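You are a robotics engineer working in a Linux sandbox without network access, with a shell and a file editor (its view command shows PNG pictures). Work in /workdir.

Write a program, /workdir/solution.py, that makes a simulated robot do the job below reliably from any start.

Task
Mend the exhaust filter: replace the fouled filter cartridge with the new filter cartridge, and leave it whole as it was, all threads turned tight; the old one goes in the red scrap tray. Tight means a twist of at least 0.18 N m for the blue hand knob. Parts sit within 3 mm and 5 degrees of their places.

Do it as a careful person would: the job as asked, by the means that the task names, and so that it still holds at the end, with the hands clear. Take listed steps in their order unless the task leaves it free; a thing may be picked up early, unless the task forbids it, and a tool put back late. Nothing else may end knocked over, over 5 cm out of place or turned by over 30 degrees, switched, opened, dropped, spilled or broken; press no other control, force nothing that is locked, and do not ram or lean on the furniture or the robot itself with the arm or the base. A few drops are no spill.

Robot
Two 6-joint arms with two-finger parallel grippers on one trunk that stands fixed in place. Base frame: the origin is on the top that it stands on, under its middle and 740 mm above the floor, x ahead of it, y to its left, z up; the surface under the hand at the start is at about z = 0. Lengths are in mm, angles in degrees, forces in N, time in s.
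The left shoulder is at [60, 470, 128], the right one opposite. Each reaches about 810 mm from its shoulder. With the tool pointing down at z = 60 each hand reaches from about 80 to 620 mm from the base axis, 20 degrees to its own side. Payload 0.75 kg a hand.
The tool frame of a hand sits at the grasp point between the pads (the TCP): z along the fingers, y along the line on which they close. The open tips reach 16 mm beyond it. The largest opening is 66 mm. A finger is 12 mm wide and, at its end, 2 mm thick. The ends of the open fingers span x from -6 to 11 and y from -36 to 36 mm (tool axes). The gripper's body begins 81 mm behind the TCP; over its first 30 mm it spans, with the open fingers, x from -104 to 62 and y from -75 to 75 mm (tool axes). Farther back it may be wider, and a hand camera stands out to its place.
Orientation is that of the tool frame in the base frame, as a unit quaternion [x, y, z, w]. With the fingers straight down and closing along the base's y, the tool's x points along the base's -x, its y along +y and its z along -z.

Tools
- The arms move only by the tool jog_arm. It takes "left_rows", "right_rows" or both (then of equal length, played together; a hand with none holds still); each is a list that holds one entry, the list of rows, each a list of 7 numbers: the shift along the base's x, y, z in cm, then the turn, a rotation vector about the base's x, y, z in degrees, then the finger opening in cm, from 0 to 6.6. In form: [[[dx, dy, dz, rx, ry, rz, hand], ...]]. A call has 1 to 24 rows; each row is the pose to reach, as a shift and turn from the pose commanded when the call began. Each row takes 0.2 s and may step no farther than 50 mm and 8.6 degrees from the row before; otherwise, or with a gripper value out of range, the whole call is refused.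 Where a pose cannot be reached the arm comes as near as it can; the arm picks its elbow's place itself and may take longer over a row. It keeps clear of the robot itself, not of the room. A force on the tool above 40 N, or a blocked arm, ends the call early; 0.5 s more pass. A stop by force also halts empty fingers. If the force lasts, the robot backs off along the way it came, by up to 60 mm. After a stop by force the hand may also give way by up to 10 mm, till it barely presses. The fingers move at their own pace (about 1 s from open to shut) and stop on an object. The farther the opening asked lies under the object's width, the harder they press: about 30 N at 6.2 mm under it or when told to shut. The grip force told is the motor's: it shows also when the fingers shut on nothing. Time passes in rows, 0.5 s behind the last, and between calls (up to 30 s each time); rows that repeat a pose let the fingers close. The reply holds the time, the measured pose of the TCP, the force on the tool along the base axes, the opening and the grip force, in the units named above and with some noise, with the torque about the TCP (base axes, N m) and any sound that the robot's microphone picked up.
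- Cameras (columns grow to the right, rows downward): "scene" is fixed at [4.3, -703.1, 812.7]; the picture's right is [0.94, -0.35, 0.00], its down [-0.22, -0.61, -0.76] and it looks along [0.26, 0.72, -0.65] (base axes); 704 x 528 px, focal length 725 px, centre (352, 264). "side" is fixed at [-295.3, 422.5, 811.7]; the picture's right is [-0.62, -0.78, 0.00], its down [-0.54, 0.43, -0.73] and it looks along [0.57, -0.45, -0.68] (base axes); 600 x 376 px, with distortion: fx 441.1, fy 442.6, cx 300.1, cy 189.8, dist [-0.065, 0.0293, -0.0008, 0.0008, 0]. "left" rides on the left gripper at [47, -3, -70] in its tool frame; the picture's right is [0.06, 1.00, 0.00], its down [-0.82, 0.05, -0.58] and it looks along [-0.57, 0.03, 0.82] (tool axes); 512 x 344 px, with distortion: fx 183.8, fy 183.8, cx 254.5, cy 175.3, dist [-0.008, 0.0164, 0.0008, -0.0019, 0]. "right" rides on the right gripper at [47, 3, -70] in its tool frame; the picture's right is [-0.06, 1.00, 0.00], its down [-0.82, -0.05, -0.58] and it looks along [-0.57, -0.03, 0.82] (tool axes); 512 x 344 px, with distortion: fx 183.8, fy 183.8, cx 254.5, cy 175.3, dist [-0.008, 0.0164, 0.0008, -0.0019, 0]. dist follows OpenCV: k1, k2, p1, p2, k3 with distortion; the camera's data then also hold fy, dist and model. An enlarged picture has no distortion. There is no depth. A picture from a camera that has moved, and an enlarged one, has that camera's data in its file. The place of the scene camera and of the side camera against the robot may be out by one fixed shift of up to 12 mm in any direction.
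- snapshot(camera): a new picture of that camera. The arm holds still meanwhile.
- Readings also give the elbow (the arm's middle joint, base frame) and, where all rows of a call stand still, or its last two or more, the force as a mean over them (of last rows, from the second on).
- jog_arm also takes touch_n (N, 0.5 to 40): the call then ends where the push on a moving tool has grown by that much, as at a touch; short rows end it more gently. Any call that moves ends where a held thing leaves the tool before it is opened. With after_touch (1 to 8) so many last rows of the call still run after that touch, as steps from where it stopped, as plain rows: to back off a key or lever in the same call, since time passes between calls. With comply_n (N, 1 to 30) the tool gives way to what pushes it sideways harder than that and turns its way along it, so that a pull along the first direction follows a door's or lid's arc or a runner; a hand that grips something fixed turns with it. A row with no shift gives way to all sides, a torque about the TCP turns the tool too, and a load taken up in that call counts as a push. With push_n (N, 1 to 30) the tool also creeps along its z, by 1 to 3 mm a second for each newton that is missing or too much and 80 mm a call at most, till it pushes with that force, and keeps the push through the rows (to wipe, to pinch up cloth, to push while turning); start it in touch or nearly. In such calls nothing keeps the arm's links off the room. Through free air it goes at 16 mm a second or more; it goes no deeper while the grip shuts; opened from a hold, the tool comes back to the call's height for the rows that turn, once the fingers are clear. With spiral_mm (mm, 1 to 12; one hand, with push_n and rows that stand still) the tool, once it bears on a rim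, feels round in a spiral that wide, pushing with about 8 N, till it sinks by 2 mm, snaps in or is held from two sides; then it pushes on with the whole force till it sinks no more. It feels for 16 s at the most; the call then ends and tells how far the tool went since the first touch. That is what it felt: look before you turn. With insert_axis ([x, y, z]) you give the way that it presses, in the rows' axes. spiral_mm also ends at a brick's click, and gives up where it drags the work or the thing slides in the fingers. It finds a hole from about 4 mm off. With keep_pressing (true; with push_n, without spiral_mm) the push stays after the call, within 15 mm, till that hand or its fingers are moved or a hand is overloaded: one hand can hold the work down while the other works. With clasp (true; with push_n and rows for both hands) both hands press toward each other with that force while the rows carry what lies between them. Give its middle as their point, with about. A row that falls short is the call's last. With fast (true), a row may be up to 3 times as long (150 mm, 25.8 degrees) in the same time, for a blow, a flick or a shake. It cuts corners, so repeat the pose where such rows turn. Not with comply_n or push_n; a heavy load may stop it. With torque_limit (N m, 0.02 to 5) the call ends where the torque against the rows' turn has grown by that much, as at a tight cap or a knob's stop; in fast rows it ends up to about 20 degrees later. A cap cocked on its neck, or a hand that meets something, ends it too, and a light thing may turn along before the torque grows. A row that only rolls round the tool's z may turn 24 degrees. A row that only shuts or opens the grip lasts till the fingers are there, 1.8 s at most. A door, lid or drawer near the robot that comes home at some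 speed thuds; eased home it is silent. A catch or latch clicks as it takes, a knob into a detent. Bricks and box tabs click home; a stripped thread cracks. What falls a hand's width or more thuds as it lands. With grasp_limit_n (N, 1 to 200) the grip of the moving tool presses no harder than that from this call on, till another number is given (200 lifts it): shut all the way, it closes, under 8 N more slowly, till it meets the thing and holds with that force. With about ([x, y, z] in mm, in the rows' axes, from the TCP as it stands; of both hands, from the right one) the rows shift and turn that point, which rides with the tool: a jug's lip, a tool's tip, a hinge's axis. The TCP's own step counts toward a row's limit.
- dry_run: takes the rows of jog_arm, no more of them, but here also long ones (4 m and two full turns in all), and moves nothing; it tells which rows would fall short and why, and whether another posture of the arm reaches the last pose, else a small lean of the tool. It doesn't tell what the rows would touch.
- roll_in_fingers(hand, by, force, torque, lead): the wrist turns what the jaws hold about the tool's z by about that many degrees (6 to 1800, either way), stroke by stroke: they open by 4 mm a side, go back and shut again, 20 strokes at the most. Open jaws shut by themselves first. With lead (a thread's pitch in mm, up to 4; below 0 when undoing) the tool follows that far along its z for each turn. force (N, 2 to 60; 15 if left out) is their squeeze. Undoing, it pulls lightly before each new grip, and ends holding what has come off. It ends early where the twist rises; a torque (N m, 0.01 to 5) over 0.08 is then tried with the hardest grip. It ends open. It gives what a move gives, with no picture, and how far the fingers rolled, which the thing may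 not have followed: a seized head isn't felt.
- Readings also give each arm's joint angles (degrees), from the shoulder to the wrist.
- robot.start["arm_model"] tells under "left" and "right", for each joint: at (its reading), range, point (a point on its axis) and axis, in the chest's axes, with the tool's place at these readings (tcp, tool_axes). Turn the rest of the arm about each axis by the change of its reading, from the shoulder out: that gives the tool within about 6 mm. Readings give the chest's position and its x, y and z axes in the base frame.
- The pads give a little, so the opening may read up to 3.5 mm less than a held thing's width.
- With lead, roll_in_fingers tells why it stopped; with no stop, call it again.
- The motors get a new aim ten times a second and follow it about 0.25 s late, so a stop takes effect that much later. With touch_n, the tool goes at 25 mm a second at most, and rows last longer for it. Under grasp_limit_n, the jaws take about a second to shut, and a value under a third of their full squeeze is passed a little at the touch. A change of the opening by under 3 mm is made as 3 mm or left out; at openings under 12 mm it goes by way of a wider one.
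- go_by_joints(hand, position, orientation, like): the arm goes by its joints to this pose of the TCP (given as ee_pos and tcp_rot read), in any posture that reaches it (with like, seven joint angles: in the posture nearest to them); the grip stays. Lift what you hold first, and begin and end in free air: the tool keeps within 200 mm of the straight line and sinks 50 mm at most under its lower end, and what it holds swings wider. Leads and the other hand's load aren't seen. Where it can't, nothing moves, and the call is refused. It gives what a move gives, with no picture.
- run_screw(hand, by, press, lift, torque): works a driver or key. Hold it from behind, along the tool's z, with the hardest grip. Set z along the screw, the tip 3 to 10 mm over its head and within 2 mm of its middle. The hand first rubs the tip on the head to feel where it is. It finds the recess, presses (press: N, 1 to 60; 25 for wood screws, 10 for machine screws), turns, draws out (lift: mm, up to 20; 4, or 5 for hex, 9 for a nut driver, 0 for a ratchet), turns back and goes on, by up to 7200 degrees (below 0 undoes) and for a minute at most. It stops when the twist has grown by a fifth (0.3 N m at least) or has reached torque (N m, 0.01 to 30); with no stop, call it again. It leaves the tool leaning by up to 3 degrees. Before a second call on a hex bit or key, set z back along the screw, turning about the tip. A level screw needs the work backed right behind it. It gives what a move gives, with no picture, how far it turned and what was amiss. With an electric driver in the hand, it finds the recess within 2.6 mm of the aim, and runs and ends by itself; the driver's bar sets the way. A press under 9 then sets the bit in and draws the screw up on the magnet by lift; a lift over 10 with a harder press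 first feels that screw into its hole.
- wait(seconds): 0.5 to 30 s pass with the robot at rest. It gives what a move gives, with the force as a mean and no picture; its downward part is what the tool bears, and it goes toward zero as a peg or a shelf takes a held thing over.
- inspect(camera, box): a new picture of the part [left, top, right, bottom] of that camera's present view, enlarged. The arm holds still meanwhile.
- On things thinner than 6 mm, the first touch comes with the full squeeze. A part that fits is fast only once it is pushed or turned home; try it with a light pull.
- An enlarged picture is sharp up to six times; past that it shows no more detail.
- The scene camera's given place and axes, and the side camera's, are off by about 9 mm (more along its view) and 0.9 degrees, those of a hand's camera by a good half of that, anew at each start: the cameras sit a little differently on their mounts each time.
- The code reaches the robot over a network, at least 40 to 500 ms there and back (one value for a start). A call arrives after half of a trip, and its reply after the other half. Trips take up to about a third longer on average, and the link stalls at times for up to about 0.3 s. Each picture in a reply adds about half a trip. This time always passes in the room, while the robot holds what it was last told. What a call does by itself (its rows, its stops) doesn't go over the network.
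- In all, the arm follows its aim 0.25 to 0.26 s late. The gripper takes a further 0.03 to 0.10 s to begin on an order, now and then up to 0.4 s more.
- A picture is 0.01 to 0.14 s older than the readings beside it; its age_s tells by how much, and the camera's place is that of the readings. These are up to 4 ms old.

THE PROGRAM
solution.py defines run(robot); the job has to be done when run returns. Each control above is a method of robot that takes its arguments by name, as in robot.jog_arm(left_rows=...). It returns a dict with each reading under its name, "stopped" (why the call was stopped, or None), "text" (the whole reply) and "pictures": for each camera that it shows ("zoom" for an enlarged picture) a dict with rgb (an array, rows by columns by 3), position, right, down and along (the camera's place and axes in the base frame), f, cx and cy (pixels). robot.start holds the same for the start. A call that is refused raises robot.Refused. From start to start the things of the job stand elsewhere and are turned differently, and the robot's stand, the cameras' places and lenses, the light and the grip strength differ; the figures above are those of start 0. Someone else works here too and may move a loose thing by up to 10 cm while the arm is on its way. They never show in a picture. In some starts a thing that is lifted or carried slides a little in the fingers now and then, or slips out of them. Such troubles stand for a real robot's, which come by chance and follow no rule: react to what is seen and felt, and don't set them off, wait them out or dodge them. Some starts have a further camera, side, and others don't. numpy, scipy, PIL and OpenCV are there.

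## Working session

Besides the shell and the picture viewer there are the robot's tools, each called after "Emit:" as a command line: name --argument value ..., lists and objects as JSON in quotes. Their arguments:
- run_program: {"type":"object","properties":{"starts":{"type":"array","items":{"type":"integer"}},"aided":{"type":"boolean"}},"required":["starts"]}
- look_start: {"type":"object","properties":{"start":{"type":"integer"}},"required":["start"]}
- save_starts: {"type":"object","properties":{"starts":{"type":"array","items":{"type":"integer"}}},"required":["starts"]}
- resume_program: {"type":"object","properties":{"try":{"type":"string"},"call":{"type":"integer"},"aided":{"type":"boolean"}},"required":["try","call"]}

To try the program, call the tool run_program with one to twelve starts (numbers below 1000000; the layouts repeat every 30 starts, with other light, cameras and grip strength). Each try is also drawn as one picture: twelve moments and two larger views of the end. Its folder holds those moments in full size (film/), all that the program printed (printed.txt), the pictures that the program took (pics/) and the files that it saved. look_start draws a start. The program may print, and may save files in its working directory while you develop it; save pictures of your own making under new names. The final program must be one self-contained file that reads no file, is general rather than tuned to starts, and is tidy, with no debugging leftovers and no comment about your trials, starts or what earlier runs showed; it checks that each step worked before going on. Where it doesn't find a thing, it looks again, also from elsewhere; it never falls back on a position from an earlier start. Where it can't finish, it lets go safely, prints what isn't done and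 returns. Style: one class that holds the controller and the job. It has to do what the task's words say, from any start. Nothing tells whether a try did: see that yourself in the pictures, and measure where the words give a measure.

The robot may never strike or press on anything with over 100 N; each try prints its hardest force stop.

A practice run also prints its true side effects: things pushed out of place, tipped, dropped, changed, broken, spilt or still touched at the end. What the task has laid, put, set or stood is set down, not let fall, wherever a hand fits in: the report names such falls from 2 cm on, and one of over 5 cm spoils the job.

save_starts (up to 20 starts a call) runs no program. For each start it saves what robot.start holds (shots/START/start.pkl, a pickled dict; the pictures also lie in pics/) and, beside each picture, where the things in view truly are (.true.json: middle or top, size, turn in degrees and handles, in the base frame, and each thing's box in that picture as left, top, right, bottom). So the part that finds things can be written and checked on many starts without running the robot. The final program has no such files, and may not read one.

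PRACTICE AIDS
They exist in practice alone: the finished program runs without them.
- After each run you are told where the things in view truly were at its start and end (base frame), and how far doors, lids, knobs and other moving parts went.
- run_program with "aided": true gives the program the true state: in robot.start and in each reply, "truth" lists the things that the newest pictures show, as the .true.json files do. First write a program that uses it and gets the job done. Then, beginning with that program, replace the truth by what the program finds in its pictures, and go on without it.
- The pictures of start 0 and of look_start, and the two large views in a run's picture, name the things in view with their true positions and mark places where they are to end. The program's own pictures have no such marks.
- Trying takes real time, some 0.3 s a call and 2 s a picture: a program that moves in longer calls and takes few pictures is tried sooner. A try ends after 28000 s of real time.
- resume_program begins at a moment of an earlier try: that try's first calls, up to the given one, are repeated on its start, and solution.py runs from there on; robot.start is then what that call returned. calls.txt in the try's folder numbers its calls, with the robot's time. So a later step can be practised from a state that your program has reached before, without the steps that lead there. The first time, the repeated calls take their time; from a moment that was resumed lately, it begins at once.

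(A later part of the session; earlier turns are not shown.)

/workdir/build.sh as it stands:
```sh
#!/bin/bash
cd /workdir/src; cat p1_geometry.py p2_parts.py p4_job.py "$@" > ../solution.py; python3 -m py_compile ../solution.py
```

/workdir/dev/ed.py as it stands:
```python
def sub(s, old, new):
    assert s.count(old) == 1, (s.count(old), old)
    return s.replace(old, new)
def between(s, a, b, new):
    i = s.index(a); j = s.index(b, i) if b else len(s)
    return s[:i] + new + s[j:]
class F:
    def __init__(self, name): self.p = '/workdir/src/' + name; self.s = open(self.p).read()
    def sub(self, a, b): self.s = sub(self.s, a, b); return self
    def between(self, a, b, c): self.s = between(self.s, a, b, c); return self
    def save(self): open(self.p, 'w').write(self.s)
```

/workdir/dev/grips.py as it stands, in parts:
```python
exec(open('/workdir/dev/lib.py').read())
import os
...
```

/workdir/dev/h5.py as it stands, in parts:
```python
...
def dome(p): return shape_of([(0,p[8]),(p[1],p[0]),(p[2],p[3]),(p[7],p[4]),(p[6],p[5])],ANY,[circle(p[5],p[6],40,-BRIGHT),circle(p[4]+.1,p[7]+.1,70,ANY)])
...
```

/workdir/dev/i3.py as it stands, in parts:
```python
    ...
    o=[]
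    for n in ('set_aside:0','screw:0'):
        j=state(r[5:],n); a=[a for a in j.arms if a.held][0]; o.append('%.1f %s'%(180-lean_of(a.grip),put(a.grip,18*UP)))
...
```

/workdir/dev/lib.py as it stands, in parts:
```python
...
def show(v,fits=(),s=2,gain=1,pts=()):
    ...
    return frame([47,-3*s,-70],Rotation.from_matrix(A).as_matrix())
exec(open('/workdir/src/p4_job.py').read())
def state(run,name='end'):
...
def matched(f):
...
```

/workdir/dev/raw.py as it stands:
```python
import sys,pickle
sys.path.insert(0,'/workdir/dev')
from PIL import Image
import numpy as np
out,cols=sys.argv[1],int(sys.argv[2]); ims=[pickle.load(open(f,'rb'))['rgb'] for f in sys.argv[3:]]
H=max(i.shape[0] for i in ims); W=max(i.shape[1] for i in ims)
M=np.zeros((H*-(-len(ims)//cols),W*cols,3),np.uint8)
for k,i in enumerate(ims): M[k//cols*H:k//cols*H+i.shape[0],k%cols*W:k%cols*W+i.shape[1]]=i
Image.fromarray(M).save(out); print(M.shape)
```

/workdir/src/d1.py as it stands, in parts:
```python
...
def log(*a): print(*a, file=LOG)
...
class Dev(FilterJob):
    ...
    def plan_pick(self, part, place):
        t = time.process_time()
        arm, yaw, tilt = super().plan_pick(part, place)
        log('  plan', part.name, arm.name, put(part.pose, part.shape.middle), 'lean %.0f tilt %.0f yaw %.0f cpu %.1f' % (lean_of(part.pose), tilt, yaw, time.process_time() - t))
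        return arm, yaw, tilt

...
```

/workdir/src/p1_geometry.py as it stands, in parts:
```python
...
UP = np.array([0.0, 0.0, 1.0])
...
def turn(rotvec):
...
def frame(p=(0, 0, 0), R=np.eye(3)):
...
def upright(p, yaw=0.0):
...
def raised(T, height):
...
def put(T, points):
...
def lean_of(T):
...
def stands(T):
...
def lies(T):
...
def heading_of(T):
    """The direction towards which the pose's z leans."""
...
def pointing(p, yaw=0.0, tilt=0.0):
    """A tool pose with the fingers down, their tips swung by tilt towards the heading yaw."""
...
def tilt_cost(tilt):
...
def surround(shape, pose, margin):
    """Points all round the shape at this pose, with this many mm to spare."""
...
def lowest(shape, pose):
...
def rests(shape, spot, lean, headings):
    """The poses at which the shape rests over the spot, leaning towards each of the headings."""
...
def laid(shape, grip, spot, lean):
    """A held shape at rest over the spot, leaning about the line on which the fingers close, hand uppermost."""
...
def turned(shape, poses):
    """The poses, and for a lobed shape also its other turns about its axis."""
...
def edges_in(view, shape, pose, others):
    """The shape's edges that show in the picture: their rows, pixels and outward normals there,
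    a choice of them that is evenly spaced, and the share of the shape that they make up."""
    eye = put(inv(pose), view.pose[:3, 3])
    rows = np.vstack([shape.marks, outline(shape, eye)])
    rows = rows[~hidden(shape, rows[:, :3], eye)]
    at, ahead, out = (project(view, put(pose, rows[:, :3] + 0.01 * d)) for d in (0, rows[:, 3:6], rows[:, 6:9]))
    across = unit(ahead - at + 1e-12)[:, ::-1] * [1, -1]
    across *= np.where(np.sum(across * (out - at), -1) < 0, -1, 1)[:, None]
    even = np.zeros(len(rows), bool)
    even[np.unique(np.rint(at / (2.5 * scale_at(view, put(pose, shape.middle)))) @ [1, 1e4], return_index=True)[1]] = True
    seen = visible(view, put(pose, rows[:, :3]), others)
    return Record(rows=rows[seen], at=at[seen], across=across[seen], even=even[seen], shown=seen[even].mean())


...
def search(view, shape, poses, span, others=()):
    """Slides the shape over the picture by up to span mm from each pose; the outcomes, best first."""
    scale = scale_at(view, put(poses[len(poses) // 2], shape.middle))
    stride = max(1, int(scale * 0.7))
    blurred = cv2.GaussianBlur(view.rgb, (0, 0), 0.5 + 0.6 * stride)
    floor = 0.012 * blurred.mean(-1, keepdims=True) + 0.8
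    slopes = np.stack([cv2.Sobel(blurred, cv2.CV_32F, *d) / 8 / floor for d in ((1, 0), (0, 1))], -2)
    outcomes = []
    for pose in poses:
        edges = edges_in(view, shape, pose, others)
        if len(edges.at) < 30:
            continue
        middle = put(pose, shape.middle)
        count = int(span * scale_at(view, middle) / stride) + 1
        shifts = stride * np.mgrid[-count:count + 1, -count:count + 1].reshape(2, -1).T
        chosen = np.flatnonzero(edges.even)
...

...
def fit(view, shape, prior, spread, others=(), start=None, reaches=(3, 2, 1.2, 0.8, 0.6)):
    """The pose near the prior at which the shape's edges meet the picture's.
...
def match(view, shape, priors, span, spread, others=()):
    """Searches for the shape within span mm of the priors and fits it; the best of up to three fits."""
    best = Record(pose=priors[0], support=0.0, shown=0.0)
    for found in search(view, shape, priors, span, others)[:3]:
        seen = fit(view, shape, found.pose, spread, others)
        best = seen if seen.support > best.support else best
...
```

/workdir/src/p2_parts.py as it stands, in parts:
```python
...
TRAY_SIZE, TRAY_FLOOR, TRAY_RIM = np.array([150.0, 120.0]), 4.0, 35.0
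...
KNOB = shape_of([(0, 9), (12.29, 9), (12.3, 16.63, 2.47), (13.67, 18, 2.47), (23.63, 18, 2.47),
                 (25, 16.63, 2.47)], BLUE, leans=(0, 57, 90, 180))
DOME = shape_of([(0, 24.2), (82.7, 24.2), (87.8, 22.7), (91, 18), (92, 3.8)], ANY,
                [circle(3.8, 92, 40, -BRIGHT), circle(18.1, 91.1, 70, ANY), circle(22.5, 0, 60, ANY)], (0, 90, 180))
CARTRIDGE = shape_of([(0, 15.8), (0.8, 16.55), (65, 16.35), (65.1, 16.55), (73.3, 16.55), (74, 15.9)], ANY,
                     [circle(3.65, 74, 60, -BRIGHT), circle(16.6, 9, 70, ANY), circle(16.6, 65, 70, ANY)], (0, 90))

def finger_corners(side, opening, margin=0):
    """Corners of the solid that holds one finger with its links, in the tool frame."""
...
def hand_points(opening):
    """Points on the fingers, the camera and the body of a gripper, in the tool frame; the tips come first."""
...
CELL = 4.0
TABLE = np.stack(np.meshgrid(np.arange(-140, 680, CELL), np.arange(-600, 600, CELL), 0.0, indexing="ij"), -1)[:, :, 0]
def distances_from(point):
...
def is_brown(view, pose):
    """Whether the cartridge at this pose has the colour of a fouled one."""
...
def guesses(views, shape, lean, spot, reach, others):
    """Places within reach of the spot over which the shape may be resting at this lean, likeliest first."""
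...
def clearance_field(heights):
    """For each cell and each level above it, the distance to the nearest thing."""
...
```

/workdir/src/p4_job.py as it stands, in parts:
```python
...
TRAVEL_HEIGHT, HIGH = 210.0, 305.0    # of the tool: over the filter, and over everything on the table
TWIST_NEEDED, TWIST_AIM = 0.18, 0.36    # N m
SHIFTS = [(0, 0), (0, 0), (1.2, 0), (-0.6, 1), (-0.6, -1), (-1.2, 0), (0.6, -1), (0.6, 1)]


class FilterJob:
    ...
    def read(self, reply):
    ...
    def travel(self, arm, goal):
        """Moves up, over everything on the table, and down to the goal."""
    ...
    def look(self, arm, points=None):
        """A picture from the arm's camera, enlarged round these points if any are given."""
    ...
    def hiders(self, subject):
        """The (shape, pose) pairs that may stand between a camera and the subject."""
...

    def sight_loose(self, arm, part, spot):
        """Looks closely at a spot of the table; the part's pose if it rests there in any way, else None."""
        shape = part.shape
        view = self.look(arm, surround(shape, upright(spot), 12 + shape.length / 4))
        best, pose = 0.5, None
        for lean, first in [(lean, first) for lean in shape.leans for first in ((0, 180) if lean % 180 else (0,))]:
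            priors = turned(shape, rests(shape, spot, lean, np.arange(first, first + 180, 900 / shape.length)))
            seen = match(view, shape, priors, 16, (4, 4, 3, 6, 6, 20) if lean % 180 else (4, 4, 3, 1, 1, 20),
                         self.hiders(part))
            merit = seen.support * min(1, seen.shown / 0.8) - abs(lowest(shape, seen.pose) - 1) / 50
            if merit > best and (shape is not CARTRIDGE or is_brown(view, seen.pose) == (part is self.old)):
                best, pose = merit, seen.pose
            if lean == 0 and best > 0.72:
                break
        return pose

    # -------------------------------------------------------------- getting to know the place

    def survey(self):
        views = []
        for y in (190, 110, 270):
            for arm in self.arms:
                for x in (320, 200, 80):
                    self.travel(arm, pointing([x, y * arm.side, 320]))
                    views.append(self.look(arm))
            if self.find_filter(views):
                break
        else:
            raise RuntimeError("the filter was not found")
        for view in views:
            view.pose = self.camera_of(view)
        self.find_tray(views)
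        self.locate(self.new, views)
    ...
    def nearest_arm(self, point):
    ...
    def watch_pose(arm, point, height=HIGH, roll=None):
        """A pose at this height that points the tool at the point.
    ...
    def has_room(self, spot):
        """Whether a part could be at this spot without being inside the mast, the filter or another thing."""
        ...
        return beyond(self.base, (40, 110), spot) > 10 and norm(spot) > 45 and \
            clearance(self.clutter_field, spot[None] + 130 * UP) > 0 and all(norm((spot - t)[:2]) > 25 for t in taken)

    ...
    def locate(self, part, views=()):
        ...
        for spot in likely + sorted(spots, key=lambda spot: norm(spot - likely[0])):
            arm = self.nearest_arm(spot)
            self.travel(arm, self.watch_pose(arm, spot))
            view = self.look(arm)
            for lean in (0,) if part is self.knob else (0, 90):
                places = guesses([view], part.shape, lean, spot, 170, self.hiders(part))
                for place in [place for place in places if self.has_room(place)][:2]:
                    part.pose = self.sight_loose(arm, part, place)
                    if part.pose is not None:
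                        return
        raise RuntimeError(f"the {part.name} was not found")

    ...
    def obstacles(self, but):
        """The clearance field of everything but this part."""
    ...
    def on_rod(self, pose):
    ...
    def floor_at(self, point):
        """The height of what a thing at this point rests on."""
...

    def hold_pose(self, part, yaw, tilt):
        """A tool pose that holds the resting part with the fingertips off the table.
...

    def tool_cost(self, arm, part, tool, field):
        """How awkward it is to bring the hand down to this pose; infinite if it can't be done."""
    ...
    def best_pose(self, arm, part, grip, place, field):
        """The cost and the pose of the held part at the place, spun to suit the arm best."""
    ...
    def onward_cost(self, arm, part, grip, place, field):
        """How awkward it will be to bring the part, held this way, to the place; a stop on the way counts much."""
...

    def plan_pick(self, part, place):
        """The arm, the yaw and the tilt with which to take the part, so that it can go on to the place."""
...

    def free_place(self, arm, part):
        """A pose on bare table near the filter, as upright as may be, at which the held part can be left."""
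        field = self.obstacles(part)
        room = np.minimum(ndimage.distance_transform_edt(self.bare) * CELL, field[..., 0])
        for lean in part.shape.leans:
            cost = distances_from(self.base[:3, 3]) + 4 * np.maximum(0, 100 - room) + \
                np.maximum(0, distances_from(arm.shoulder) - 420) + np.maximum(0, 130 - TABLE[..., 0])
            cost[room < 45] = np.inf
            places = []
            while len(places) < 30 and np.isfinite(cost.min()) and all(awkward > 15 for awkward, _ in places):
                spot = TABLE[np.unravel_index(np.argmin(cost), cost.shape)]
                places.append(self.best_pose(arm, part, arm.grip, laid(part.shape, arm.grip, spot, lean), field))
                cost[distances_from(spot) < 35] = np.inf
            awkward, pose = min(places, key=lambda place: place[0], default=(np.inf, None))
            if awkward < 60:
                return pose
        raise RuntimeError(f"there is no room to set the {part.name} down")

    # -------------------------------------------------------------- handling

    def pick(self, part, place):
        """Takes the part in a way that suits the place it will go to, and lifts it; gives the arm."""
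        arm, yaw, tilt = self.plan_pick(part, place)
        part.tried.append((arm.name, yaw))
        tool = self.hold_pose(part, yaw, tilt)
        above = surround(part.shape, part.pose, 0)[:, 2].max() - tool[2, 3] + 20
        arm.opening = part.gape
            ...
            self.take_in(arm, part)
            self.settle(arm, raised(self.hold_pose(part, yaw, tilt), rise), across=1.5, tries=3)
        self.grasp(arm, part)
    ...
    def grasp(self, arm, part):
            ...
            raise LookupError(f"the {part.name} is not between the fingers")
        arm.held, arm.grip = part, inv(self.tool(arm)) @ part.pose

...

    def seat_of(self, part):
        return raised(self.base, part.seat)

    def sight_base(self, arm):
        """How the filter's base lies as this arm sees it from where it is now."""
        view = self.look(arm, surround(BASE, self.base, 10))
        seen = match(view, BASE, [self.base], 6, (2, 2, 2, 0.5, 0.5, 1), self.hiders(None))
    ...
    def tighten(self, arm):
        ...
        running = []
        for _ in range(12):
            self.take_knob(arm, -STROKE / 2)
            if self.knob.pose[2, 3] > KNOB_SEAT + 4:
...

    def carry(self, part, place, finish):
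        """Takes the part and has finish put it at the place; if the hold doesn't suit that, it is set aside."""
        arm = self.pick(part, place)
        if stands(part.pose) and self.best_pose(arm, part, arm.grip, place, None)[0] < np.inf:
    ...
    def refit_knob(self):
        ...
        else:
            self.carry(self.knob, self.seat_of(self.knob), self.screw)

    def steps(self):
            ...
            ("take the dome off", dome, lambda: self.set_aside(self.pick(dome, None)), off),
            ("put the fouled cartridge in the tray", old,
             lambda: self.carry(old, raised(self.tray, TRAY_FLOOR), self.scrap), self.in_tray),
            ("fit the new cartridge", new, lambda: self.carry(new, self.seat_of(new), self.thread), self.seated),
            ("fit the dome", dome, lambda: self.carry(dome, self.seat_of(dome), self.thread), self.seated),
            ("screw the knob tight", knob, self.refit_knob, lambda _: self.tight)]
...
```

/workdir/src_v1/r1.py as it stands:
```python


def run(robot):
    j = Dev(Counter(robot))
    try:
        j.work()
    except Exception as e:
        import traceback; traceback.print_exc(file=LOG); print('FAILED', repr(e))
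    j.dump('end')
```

View /workdir/v/a.png

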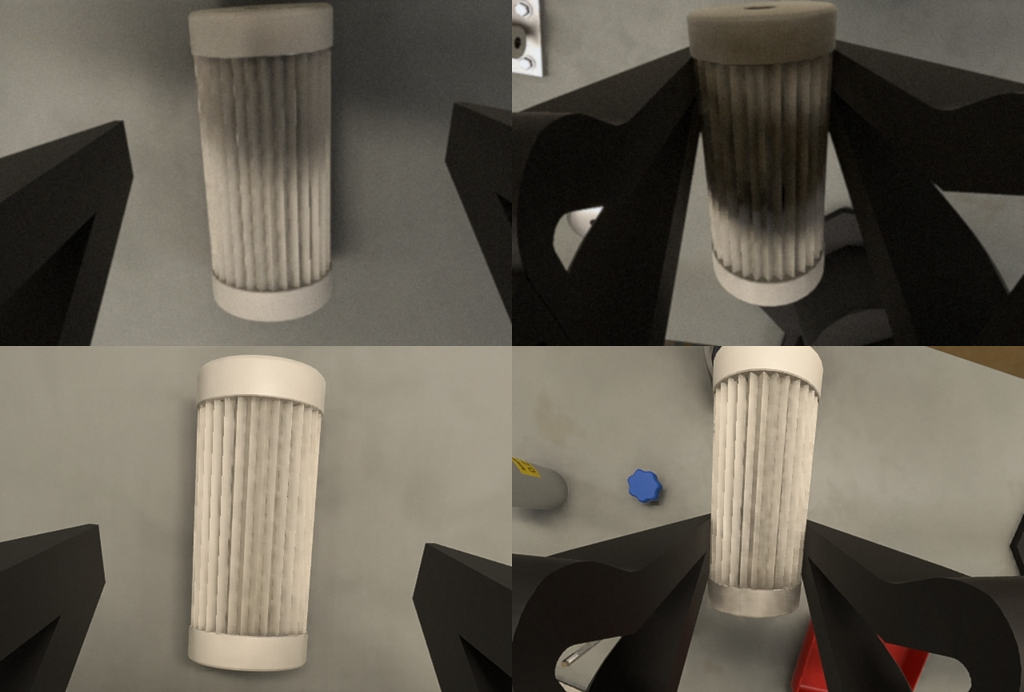

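```bash
cd /workdir; ./L 025_start5 | grep -v "settle" | awk '/DROP dome/{f=1} f' | head -30; ls runs/025_start5/o*.jpg | tail -3; ls runs/025_start5/s*.pkl | grep -v state | tail -2
```

```text
DROP dome [ 295.66 -324.7    44.15]
RECOVER LookupError('dropped dome') 425
LOCATE dome 425
  v100 DOME sup 0.36 sh 1.00 d [11.2  1.9 -0.2] at [ 336.4 -323.7   -0.2] lean 0.2
  v100 DOME sup 0.42 sh 1.00 d [ 2.5  2.6 -0.1] at [ 282.  -325.5   18.3] lean 82.8
  v100 DOME sup 0.41 sh 1.00 d [ 2.5  2.6 -0.2] at [ 282.  -325.5   18.2] lean 82.8
  v100 DOME sup 0.24 sh 1.00 d [ 7.3  7.1 -0.6] at [ 331.9 -318.5   91.4] lean 179.3
  v101 DOME sup 0.30 sh 1.00 d [ 11.6 -13.5  -0.3] at [ 511.6 -282.3   -0.3] lean 0.5
  v101 DOME sup 0.55 sh 1.00 d [-8.7 15.4  0.3] at [ 496.  -299.1   24. ] lean 89.3
  v101 DOME sup 0.49 sh 1.00 d [-7.4  6.5 -0.4] at [ 486.6 -216.6   25.7] lean 92.3
  v101 DOME sup 0.36 sh 1.00 d [  0.1 -14.6   1.1] at [ 499.8 -283.2   93.1] lean 179.8
  located [ 490.92 -253.35   24.53] lean 89 heading 96 low -0.2 cpu 10.6
PICK  call 430 t 1019 dome
runs/025_start5/o098.jpg
runs/025_start5/o100.jpg
runs/025_start5/o101.jpg
runs/025_start5/s080.pkl
runs/025_start5/s099.pkl
```

```bash
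cd /workdir; python3 dev/raw.py v/a.png 2 runs/025_start5/{s099,m100,m101}.pkl; python3 dev/mont.py v/b.png 2 512 runs/025_start5/o10{0,1}.jpg
```

```text
(692, 1024, 3)
```

View /workdir/v/a.png

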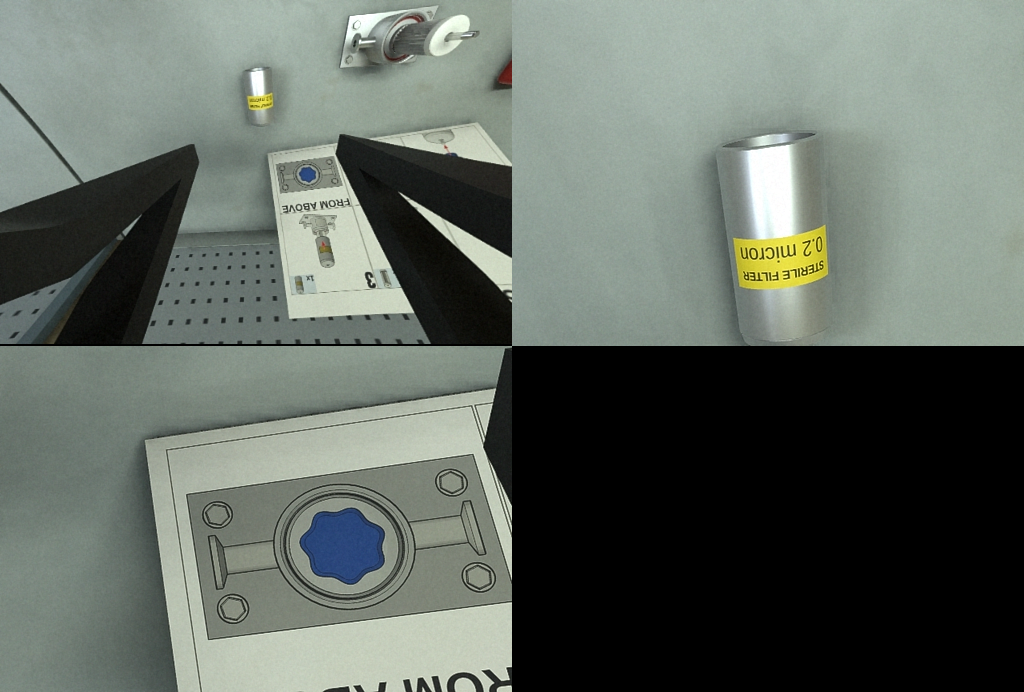

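```bash
cd /workdir; python3 - <<'EOF'
import sys; sys.path.insert(0,'dev')
from ed import F
F('p1_geometry.py').sub("""    return Record(rows=rows[seen], at=at[seen], across=across[seen], even=even[seen], shown=seen[even].mean())""",
"""    return Record(rows=rows[seen], at=at[seen], across=across[seen], even=even[seen],
                  shown=seen[even].sum() / max(1, even.sum()))""").save()
f=F('p4_job.py')
f.between("    def sight_loose(self, arm, part, spot):","    # -------------------------------------------------------------- getting to know",'''    def sight_loose(self, arm, part, spot):
        """Looks closely at a spot of the table for the part, resting in any way; the merit and pose of the best fit."""
        shape = part.shape
        view = self.look(arm, surround(shape, upright(spot), 12 + shape.length / 2))
        best, pose = 0.0, None
        for lean, first in [(lean, first) for lean in shape.leans for first in ((0, 180) if lean % 180 else (0,))]:
            priors = turned(shape, rests(shape, spot, lean, np.arange(first, first + 180, 900 / shape.length)))
            span, sway = (14 + shape.length / 4, 6) if lean % 180 else (16, 1)
            seen = match(view, shape, priors, span, (4, 4, 3, sway, sway, 20), self.hiders(part))
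            merit = seen.support * min(1, seen.shown / 0.8) - abs(lowest(shape, seen.pose) - 1) / 50
            if merit > best and (shape is not CARTRIDGE or is_brown(view, seen.pose) == (part is self.old)):
                best, pose = merit, seen.pose
            if lean == 0 and best > SURE:
                break
        return best, pose

    def sight_around(self, arm, part, spot):
        """Looks over the table round the spot; the part's pose if it is there, else None."""
        self.travel(arm, self.watch_pose(arm, spot))
        view = self.look(arm)
        best, pose = 0.5, None
        for lean in (0,) if part is self.knob else (0, 90):
            places = guesses([view], part.shape, lean, spot, 170, self.hiders(part))
            for place in [place for place in places if self.has_room(place)][:2]:
                merit, seen = self.sight_loose(arm, part, place)
                if merit > best:
                    best, pose = merit, seen
                if best > SURE:
                    return pose
        return pose

''')
f.sub("""            arm = self.nearest_arm(spot)
            self.travel(arm, self.watch_pose(arm, spot))
            view = self.look(arm)
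            for lean in (0,) if part is self.knob else (0, 90):
                places = guesses([view], part.shape, lean, spot, 170, self.hiders(part))
                for place in [place for place in places if self.has_room(place)][:2]:
                    part.pose = self.sight_loose(arm, part, place)
                    if part.pose is not None:
                        return
""","""            part.pose = self.sight_around(self.nearest_arm(spot), part, spot)
            if part.pose is not None:
                return
""")
f.sub("spot[None] + 130 * UP","spot[None] + 60 * UP")
f.sub("TWIST_NEEDED, TWIST_AIM = 0.18, 0.36    # N m\n","TWIST_NEEDED, TWIST_AIM = 0.18, 0.36    # N m\nSURE = 0.72    # merit of a fit that needs no rival\n")
f.between("    def hold_pose(self, part, yaw, tilt):","    def tool_cost(",'''    def hold_pose(self, part, way):
        """The tool pose that holds the resting part in this way, with the fingertips off the table.

        For a part that lies, the way's yaw counts from its heading.
        """
        point = put(part.pose, way.along * UP)
        tool = pointing(point, way.yaw + lies(part.pose) * heading_of(part.pose), way.tilt)
        sunk = max(0, self.floor_at(point) + 3 - put(tool, hand_points(0)[:4])[:, 2].min())
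        back = UP - tool[:3, 2]
        return frame(back / back[2] * sunk) @ tool

''')
f.between("    def plan_pick(self, part, place):","    def free_place(",'''    def ways(self, part):
        """The ways to take a resting part, in groups that differ by their yaw alone."""
        if stands(part.pose):
            alongs, tilts = [part.hold], range(0, 41, 8)
        else:
            alongs, tilts = [part.balance], range(-48, 49, 6)
            if lies(part.pose) and part is not self.knob:
                alongs.append(part.shape.length - part.balance)
        yaws = (0, 180) if lies(part.pose) else range(-180, 180, 15)
        return [[Record(arm=arm, along=along, tilt=tilt, yaw=yaw) for yaw in yaws]
                for along in alongs for tilt in tilts for arm in self.arms]

    def plan_pick(self, part, place):
        """The way to take the part, so that it can go on to the place."""
        field = self.obstacles(part)
        near = None if self.on_rod(part.pose) else field
        plans = []
        for group in self.ways(part):
            costs = [self.tool_cost(way.arm, part, self.hold_pose(part, way), near) + tilt_cost(way.tilt) +
                     8 * part.tried.count((way.arm.name, way.yaw)) for way in group]
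            plans += [(costs[i], group[i]) for i in np.argsort(costs)[:4]]
        least, best = np.inf, None
        for cost, way in sorted(plans, key=lambda plan: plan[0]):
            if cost < least:
                grip = from_held_end(part.shape, inv(self.hold_pose(part, way)) @ part.pose)
                cost += self.onward_cost(way.arm, part, grip, place, field)
                least, best = (cost, way) if cost < least else (least, best)
        if best is None:
            raise LookupError(f"no hand can take the {part.name} where it is")
        return best

''')
f.between("    def free_place(self, arm, part):","    # -------------------------------------------------------------- handling",'''    def free_place(self, arm, part):
        """A pose on bare table, as upright as may be, at which the held part can be left and taken up again."""
        field = self.obstacles(part)
        room = np.minimum(ndimage.distance_transform_edt(self.bare) * CELL, field[..., 0])
        taker = self.nearest_arm(self.place_of(part)[:3, 3])
        shortcomings = [4 * (100 - room), 130 - TABLE[..., 0], distances_from(arm.shoulder) - 420,
                        6 * (distances_from(taker.shoulder) - 495)]
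        for lean in part.shape.leans:
            cost = distances_from(self.base[:3, 3]) + np.maximum(0, shortcomings).sum(0)
            cost[room < 45] = np.inf
            places = []
            while len(places) < 30 and np.isfinite(cost.min()):
                spot = TABLE[np.unravel_index(np.argmin(cost), cost.shape)]
                awkward, pose = self.best_pose(arm, part, arm.grip, laid(part.shape, arm.grip, spot, lean), field)
                places.append((awkward + cost.min() / 15 if awkward < 60 else np.inf, pose))
                cost[distances_from(spot) < 30] = np.inf
                if awkward < 15:
                    break
            least, pose = min(places, key=lambda place: place[0], default=(np.inf, None))
            if least < np.inf:
                return pose
        raise RuntimeError(f"there is no room to set the {part.name} down")

''')
f.sub("""        arm, yaw, tilt = self.plan_pick(part, place)
        part.tried.append((arm.name, yaw))
        tool = self.hold_pose(part, yaw, tilt)
""","""        way = self.plan_pick(part, place)
        arm, tool = way.arm, self.hold_pose(part, way)
        part.tried.append((arm.name, way.yaw))
""")
f.sub("raised(self.hold_pose(part, yaw, tilt), rise)","raised(self.hold_pose(part, way), rise)")
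f.sub("arm.held, arm.grip = part, inv(self.tool(arm)) @ part.pose","arm.held, arm.grip = part, from_held_end(part.shape, inv(self.tool(arm)) @ part.pose)")
f.sub("""    def seat_of(self, part):
        return raised(self.base, part.seat)
""","""    def seat_of(self, part):
        return raised(self.base, part.seat)

    def place_of(self, part):
        return raised(self.tray, TRAY_FLOOR) if part is self.old else self.seat_of(part)
""")
f.sub("""    def carry(self, part, place, finish):
        \"\"\"Takes the part and has finish put it at the place; if the hold doesn't suit that, it is set aside.\"\"\"
""","""    def carry(self, part, finish):
        \"\"\"Takes the part and has finish put it in its place; if the hold doesn't suit that, it is set aside.\"\"\"
        place = self.place_of(part)
""")
f.sub("self.carry(self.knob, self.seat_of(self.knob), self.screw)","self.carry(self.knob, self.screw)")
f.sub("""            ("put the fouled cartridge in the tray", old,
             lambda: self.carry(old, raised(self.tray, TRAY_FLOOR), self.scrap), self.in_tray),""","""            ("put the fouled cartridge in the tray", old, lambda: self.carry(old, self.scrap), self.in_tray),""")
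f.sub("self.carry(new, self.seat_of(new), self.thread)","self.carry(new, self.thread)").sub("self.carry(dome, self.seat_of(dome), self.thread)","self.carry(dome, self.thread)")
f.sub("""        for _ in range(12):
            try:""","""        for _ in range(20):
            try:""")
f.save()
F('p2_parts.py').sub('''def finger_corners(''','''def from_held_end(shape, grip):
    """The grip; for a cartridge, whose ends are alike, with the end that is nearer the fingers as its top."""
    flipped = grip @ frame(shape.length * UP, turn([180, 0, 0]))
    return flipped if shape is CARTRIDGE and norm(grip[:3, 3]) < norm(flipped[:3, 3]) else grip


def finger_corners(''').save()
F('d1.py').sub("""        arm, yaw, tilt = super().plan_pick(part, place)
""","""        way = super().plan_pick(part, place); arm, yaw, tilt = way.arm, way.yaw, way.tilt
""").sub("""        return arm, yaw, tilt""","""        return way""").sub("log('  plan', part.name, arm.name,","log('  plan', part.name, arm.name, way.along,").save()
EOF
cat > dev/t47.py <<'EOF'
exec(open('/workdir/dev/lib.py').read())
def st(run,name):
    j=state(run,name); j.clutter_field=clearance_field(np.maximum(j.clutter,1))
    for p,s in zip(j.parts,(KNOB,DOME,CARTRIDGE,CARTRIDGE)): p.shape=s
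    return j
j=st('025_start47','pick'); t=time.time()
w=j.plan_pick(j.new,j.place_of(j.new)); print(w.arm.name,w.along,w.tilt,w.yaw,time.time()-t)
j=st('025_start48','set_aside:-2'); print(j.free_place(j.arms[0],j.knob)[:3,3])
j=st('025_start48','set_aside:0'); print(j.free_place(j.arms[1],j.knob)[:3,3])
j=st('025_start5','end')
print(j.has_room(np.array([491,-253,0])),j.has_room(np.array([355,-321,0])))
d=matched('/workdir/runs/025_start5/m100.pkl')
spot=put(d.priors[0],DOME.middle)*(1,1,0); print(spot)
j.look=lambda *a: d; j.dome.pose=None; t=time.time()
m,p=j.sight_loose(j.arms[1],j.dome,spot); print(m,put(p,DOME.middle),lean_of(p),heading_of(p),time.time()-t)
EOF
python3 dev/t47.py
```

```text
right 19.0 36 0 0.6790909767150879
[152.  16.   0.]
[144. -92.   0.]
False True
[ 325.08 -325.49    0.  ]
0.3748400797303355 [ 351.97 -322.51   25.34] 88.46126337481503 0.37797478150251645 26.93947672843933
```

```bash
cd /workdir; cat > dev/t5.py <<'EOF'
exec(open('/workdir/dev/lib.py').read())
d=matched('/workdir/runs/025_start5/m100.pkl')
ims=[]
for h,x in ((0,352),(180,352),(4,356)):
    p=rests(DOME,np.array([x,-322,0]),90,[h])[0]
    r=match(d,DOME,[p],6,(4,4,3,6,6,20)); print(r.support,r.shown,put(r.pose,DOME.middle),lean_of(r.pose),heading_of(r.pose))
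    ims.append(show(d,[r],2)[150:,300:800])
Image.fromarray(np.hstack(ims)).save('v/a.png')
EOF
python3 dev/t5.py
```

```text
0.7524752475247525 0.8559322033898306 [ 358.64 -321.22   23.61] 89.77646386621011 3.127003310490415
0.48514851485148514 0.8559322033898306 [ 353.82 -322.21   23.6 ] 90.73617902324541 -179.80646478197323
0.7524752475247525 0.8559322033898306 [ 358.64 -321.21   23.64] 89.77251032397265 3.1374292626601066
```

View /workdir/v/a.png

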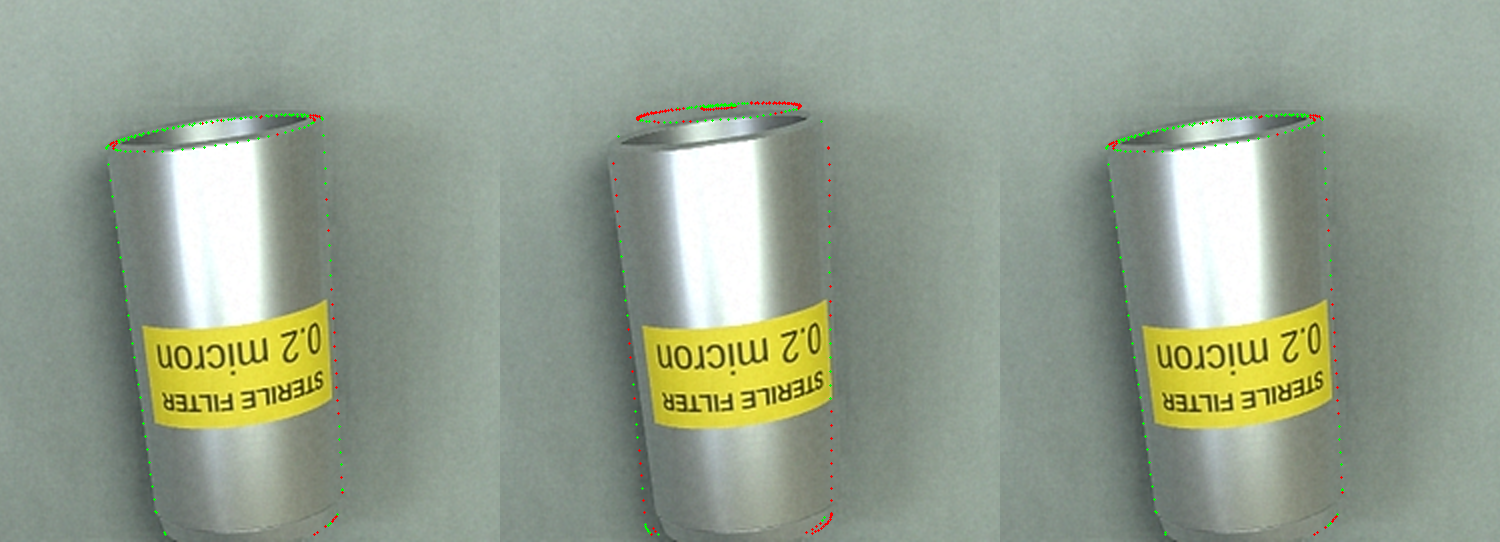

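```bash
cd /workdir; python3 - <<'EOF'
import sys; sys.path.insert(0,'dev')
from ed import F
f=F('p1_geometry.py')
f.sub("stride = max(1, int(scale * 0.7))","stride = max(1, int(scale * max(0.7, span / 24)))")
f.sub("""    for found in search(view, shape, priors, span, others)[:3]:
""","""    finds = search(view, shape, priors, span, others)
    if span > 18 and finds:
        finds = search(view, shape, [found.pose for found in finds[:6]], 12, others)
    for found in finds[:3]:
""")
f.save()
EOF
python3 dev/t47.py | tail -1; ./build.sh d1.py r1.py
```

```text
0.7170956237265128 [ 358.64 -321.22   23.61] 89.77655260196866 3.1269497368232986 4.5673229694366455
```

Emit:
run_program --starts '[49,50,51,52,53,54,55,56,57,58,59,60]'

```text
start 49: the program ran to its end; ended at 624 s after 328 calls; force stops 0; side effects: none; picture: runs/026_start49/film.png
truly, at the start (base frame, mm): new filter cartridge middle [145.0, -145.0, 37.0], turned -3.0 degrees; steel filter dome middle [235.0, -20.0, 92.0], turned -90.0 degrees; blue hand knob middle [235.0, -20.0, 150.0], turned -90.0 degrees; scrap top [255.0, 265.0, 4.0], turned -90.0 degrees; red scrap tray middle [255.0, 265.0, 18.0], turned -90.0 degrees; filter leaflet middle [562.0, 54.0, 133.0], turned -87.0 degrees
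truly, at the end (base frame, mm): new filter cartridge middle [235.0, -20.0, 83.0], turned -3.0 degrees; steel filter dome middle [236.0, -20.0, 92.0], turned -90.0 degrees; blue hand knob middle [235.0, -20.0, 150.0], turned -27.0 degrees; fouled filter cartridge middle [250.0, 270.0, 41.0], turned -32.0 degrees; scrap top [255.0, 265.0, 4.0], turned -90.0 degrees; red scrap tray middle [255.0, 265.0, 18.0], turned -90.0 degrees
The cartridge is changed and the knob is tight.

start 50: the program ran to its end; ended at 667 s after 346 calls; force stops 0; side effects: none; picture: runs/026_start50/film.png
truly, at the start (base frame, mm): new filter cartridge middle [157.0, -130.0, 37.0], turned 63.0 degrees; steel filter dome middle [235.0, -20.0, 92.0], turned -90.0 degrees; blue hand knob middle [235.0, -20.0, 150.0], turned -90.0 degrees; scrap top [255.0, 265.0, 4.0], turned -90.0 degrees; filter leaflet middle [474.0, -44.0, 133.0], turned -100.0 degrees; red scrap tray middle [255.0, 265.0, 18.0], turned -90.0 degrees
truly, at the end (base frame, mm): new filter cartridge middle [235.0, -20.0, 83.0], turned 93.0 degrees; steel filter dome middle [235.0, -19.0, 92.0], turned -90.0 degrees; blue hand knob middle [235.0, -20.0, 150.0], turned -29.0 degrees; fouled filter cartridge middle [259.0, 266.0, 41.0], turned -15.0 degrees; scrap top [255.0, 265.0, 4.0], turned -90.0 degrees; red scrap tray middle [255.0, 265.0, 18.0], turned -90.0 degrees
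The cartridge is changed and the knob is tight.

start 51: the program ran to its end; ended at 670 s after 322 calls; force stops 0; side effects: none; picture: runs/026_start51/film.png
truly, at the start (base frame, mm): new filter cartridge middle [384.0, 15.0, 37.0], turned -79.0 degrees; steel filter dome middle [285.0, -20.0, 92.0], turned -90.0 degrees; blue hand knob middle [285.0, -20.0, 150.0], turned -90.0 degrees; scrap top [305.0, 265.0, 4.0], turned -90.0 degrees; red scrap tray middle [305.0, 265.0, 18.0], turned -90.0 degrees
truly, at the end (base frame, mm): new filter cartridge middle [285.0, -20.0, 83.0], turned -19.0 degrees; steel filter dome middle [286.0, -20.0, 92.0], turned -78.0 degrees; blue hand knob middle [285.0, -20.0, 150.0], turned -31.0 degrees; fouled filter cartridge middle [299.0, 271.0, 41.0], turned -26.0 degrees; scrap top [305.0, 265.0, 4.0], turned -90.0 degrees; red scrap tray middle [305.0, 265.0, 18.0], turned -90.0 degrees
The cartridge is changed and the knob is tight.

start 52: the program ran to its end; ended at 630 s after 320 calls; force stops 0; side effects: none; picture: runs/026_start52/film.png
truly, at the start (base frame, mm): new filter cartridge middle [113.0, -245.0, 37.0], turned 99.0 degrees; steel filter dome middle [285.0, -120.0, 92.0], turned -90.0 degrees; blue hand knob middle [285.0, -120.0, 150.0], turned -90.0 degrees; scrap top [305.0, 165.0, 4.0], turned -90.0 degrees; filter leaflet middle [601.0, -227.0, 133.0], turned -104.0 degrees; red scrap tray middle [305.0, 165.0, 18.0], turned -90.0 degrees
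truly, at the end (base frame, mm): new filter cartridge middle [285.0, -120.0, 83.0], turned 169.0 degrees; steel filter dome middle [284.0, -120.0, 92.0], turned -90.0 degrees; blue hand knob middle [285.0, -120.0, 150.0], turned -175.0 degrees; fouled filter cartridge middle [311.0, 167.0, 41.0], turned -30.0 degrees; scrap top [305.0, 165.0, 4.0], turned -90.0 degrees; red scrap tray middle [305.0, 165.0, 18.0], turned -90.0 degrees
> the dome has slipped
The cartridge is changed and the knob is tight.

start 53: the program ran to its end; ended at 546 s after 276 calls; force stops 0; side effects: none; picture: runs/026_start53/film.png
truly, at the start (base frame, mm): new filter cartridge middle [57.0, -189.0, 37.0], turned 170.0 degrees; steel filter dome middle [185.0, -120.0, 92.0], turned -90.0 degrees; blue hand knob middle [185.0, -120.0, 150.0], turned -90.0 degrees; scrap top [205.0, 165.0, 4.0], turned -90.0 degrees; filter leaflet middle [485.0, -123.0, 133.0], turned -91.0 degrees
truly, at the end (base frame, mm): new filter cartridge middle [185.0, -120.0, 83.0], turned 155.0 degrees; steel filter dome middle [185.0, -121.0, 92.0], turned -90.0 degrees; blue hand knob middle [185.0, -120.0, 150.0], turned -27.0 degrees; fouled filter cartridge middle [209.0, 172.0, 41.0], turned -15.0 degrees; scrap top [205.0, 165.0, 4.0], turned -90.0 degrees; red scrap tray middle [205.0, 165.0, 18.0], turned -90.0 degrees; filter leaflet middle [485.0, -123.0, 133.0], turned -91.0 degrees
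The cartridge is changed and the knob is tight.

start 54: the program ran to its end; ended at 682 s after 321 calls; force stops 0; side effects: none; picture: runs/026_start54/film.png
truly, at the start (base frame, mm): new filter cartridge middle [181.0, -199.0, 37.0], turned -74.0 degrees; steel filter dome middle [235.0, -70.0, 92.0], turned -90.0 degrees; blue hand knob middle [235.0, -70.0, 150.0], turned -90.0 degrees; scrap top [255.0, 215.0, 4.0], turned -90.0 degrees; filter leaflet middle [510.0, -166.0, 133.0], turned -99.0 degrees; red scrap tray middle [255.0, 215.0, 18.0], turned -90.0 degrees
truly, at the end (base frame, mm): new filter cartridge middle [235.0, -70.0, 83.0], turned -75.0 degrees; steel filter dome middle [235.0, -71.0, 92.0], turned -90.0 degrees; blue hand knob middle [235.0, -70.0, 150.0], turned -77.0 degrees; fouled filter cartridge middle [247.0, 226.0, 41.0], turned -15.0 degrees; scrap top [255.0, 215.0, 4.0], turned -90.0 degrees; red scrap tray middle [255.0, 215.0, 18.0], turned -90.0 degrees; filter leaflet middle [510.0, -166.0, 133.0], turned -99.0 degrees
The cartridge is changed and the knob is tight.

start 55: the program ran to its end; ended at 617 s after 287 calls; force stops 0; side effects: none; picture: runs/026_start55/film.png
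truly, at the start (base frame, mm): new filter cartridge middle [313.0, 52.0, 37.0], turned -19.0 degrees; steel filter dome middle [235.0, 30.0, 92.0], turned -90.0 degrees; blue hand knob middle [235.0, 30.0, 150.0], turned -90.0 degrees; scrap top [255.0, 315.0, 4.0], turned -90.0 degrees; red scrap tray middle [255.0, 315.0, 18.0], turned -90.0 degrees
truly, at the end (base frame, mm): new filter cartridge middle [235.0, 30.0, 83.0], turned -65.0 degrees; steel filter dome middle [236.0, 30.0, 92.0], turned -92.0 degrees; blue hand knob middle [235.0, 30.0, 150.0], turned -31.0 degrees; fouled filter cartridge middle [255.0, 319.0, 41.0], turned 12.0 degrees; scrap top [255.0, 315.0, 4.0], turned -90.0 degrees; red scrap tray middle [255.0, 315.0, 18.0], turned -90.0 degrees
The cartridge is changed and the knob is tight.

start 56: the program ran to its end; ended at 592 s after 331 calls; force stops 0; side effects: none; picture: runs/026_start56/film.png
truly, at the start (base frame, mm): new filter cartridge middle [280.0, -105.0, 37.0], turned -19.0 degrees; steel filter dome middle [285.0, -20.0, 92.0], turned -90.0 degrees; blue hand knob middle [285.0, -20.0, 150.0], turned -90.0 degrees; scrap top [305.0, 265.0, 4.0], turned -90.0 degrees; filter leaflet middle [509.0, -105.0, 133.0], turned -84.0 degrees; red scrap tray middle [305.0, 265.0, 18.0], turned -90.0 degrees
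truly, at the end (base frame, mm): new filter cartridge middle [285.0, -20.0, 83.0], turned -107.0 degrees; steel filter dome middle [284.0, -20.0, 92.0], turned -90.0 degrees; blue hand knob middle [285.0, -20.0, 150.0], turned -88.0 degrees; fouled filter cartridge middle [304.0, 272.0, 41.0], turned -32.0 degrees; scrap top [305.0, 265.0, 4.0], turned -90.0 degrees; red scrap tray middle [305.0, 265.0, 18.0], turned -90.0 degrees
The cartridge is changed and the knob is tight.

start 57: the program ran to its end; ended at 626 s after 296 calls; force stops 0; side effects: none; picture: runs/026_start57/film.png
truly, at the start (base frame, mm): new filter cartridge middle [216.0, -169.0, 37.0], turned -17.0 degrees; steel filter dome middle [285.0, -120.0, 92.0], turned -90.0 degrees; blue hand knob middle [285.0, -120.0, 150.0], turned -90.0 degrees; scrap top [305.0, 165.0, 4.0], turned -90.0 degrees; red scrap tray middle [305.0, 165.0, 18.0], turned -90.0 degrees; filter leaflet middle [499.0, -158.0, 133.0], turned -103.0 degrees
truly, at the end (base frame, mm): new filter cartridge middle [285.0, -120.0, 83.0], turned 27.0 degrees; steel filter dome middle [284.0, -120.0, 92.0], turned -96.0 degrees; blue hand knob middle [285.0, -120.0, 150.0], turned -42.0 degrees; fouled filter cartridge middle [308.0, 170.0, 41.0], turned -15.0 degrees; scrap top [305.0, 165.0, 4.0], turned -90.0 degrees; red scrap tray middle [305.0, 165.0, 18.0], turned -90.0 degrees; filter leaflet middle [499.0, -158.0, 133.0], turned -103.0 degrees
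The cartridge is changed and the knob is tight.

start 58: the program ran to its end; ended at 598 s after 307 calls; force stops 0; side effects: none; picture: runs/026_start58/film.png
truly, at the start (base frame, mm): new filter cartridge middle [215.0, -110.0, 37.0], turned -55.0 degrees; steel filter dome middle [285.0, 30.0, 92.0], turned -90.0 degrees; blue hand knob middle [285.0, 30.0, 150.0], turned -90.0 degrees; scrap top [305.0, 315.0, 4.0], turned -90.0 degrees; red scrap tray middle [305.0, 315.0, 18.0], turned -90.0 degrees; filter leaflet middle [449.0, -93.0, 133.0], turned -83.0 degrees
truly, at the end (base frame, mm): new filter cartridge middle [285.0, 30.0, 83.0], turned -25.0 degrees; steel filter dome middle [285.0, 29.0, 92.0], turned -90.0 degrees; blue hand knob middle [285.0, 30.0, 150.0], turned -62.0 degrees; fouled filter cartridge middle [307.0, 314.0, 41.0], turned -89.0 degrees; scrap top [305.0, 315.0, 4.0], turned -90.0 degrees; red scrap tray middle [305.0, 315.0, 18.0], turned -90.0 degrees; filter leaflet middle [449.0, -93.0, 133.0], turned -83.0 degrees
The cartridge is changed and the knob is tight.

start 59: the program ran to its end; ended at 618 s after 297 calls; force stops 0; side effects: none; picture: runs/026_start59/film.png
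truly, at the start (base frame, mm): new filter cartridge middle [328.0, -201.0, 37.0], turned -133.0 degrees; steel filter dome middle [235.0, 30.0, 92.0], turned -90.0 degrees; blue hand knob middle [235.0, 30.0, 150.0], turned -90.0 degrees; scrap top [255.0, 315.0, 4.0], turned -90.0 degrees; filter leaflet middle [492.0, -7.0, 133.0], turned -91.0 degrees; red scrap tray middle [255.0, 315.0, 18.0], turned -90.0 degrees
truly, at the end (base frame, mm): new filter cartridge middle [235.0, 30.0, 83.0], turned -119.0 degrees; steel filter dome middle [236.0, 30.0, 92.0], turned -90.0 degrees; blue hand knob middle [235.0, 30.0, 150.0], turned -28.0 degrees; fouled filter cartridge middle [252.0, 323.0, 41.0], turned 15.0 degrees; scrap top [255.0, 315.0, 4.0], turned -90.0 degrees; red scrap tray middle [255.0, 315.0, 18.0], turned -90.0 degrees
The cartridge is changed and the knob is tight.

start 60: the program ran to its end; ended at 619 s after 320 calls; force stops 0; side effects: none; picture: runs/026_start60/film.png
truly, at the start (base frame, mm): new filter cartridge middle [181.0, -83.0, 37.0], turned 89.0 degrees; steel filter dome middle [285.0, 30.0, 92.0], turned -90.0 degrees; blue hand knob middle [285.0, 30.0, 150.0], turned -90.0 degrees; scrap top [305.0, 315.0, 4.0], turned -90.0 degrees; red scrap tray middle [305.0, 315.0, 18.0], turned -90.0 degrees; filter leaflet middle [588.0, 97.0, 133.0], turned -77.0 degrees
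truly, at the end (base frame, mm): new filter cartridge middle [285.0, 30.0, 83.0], turned 135.0 degrees; steel filter dome middle [285.0, 30.0, 92.0], turned -90.0 degrees; blue hand knob middle [285.0, 30.0, 150.0], turned -115.0 degrees; fouled filter cartridge middle [303.0, 317.0, 41.0], turned -92.0 degrees; scrap top [305.0, 315.0, 4.0], turned -90.0 degrees; red scrap tray middle [305.0, 315.0, 18.0], turned -90.0 degrees
The cartridge is changed and the knob is tight.
```

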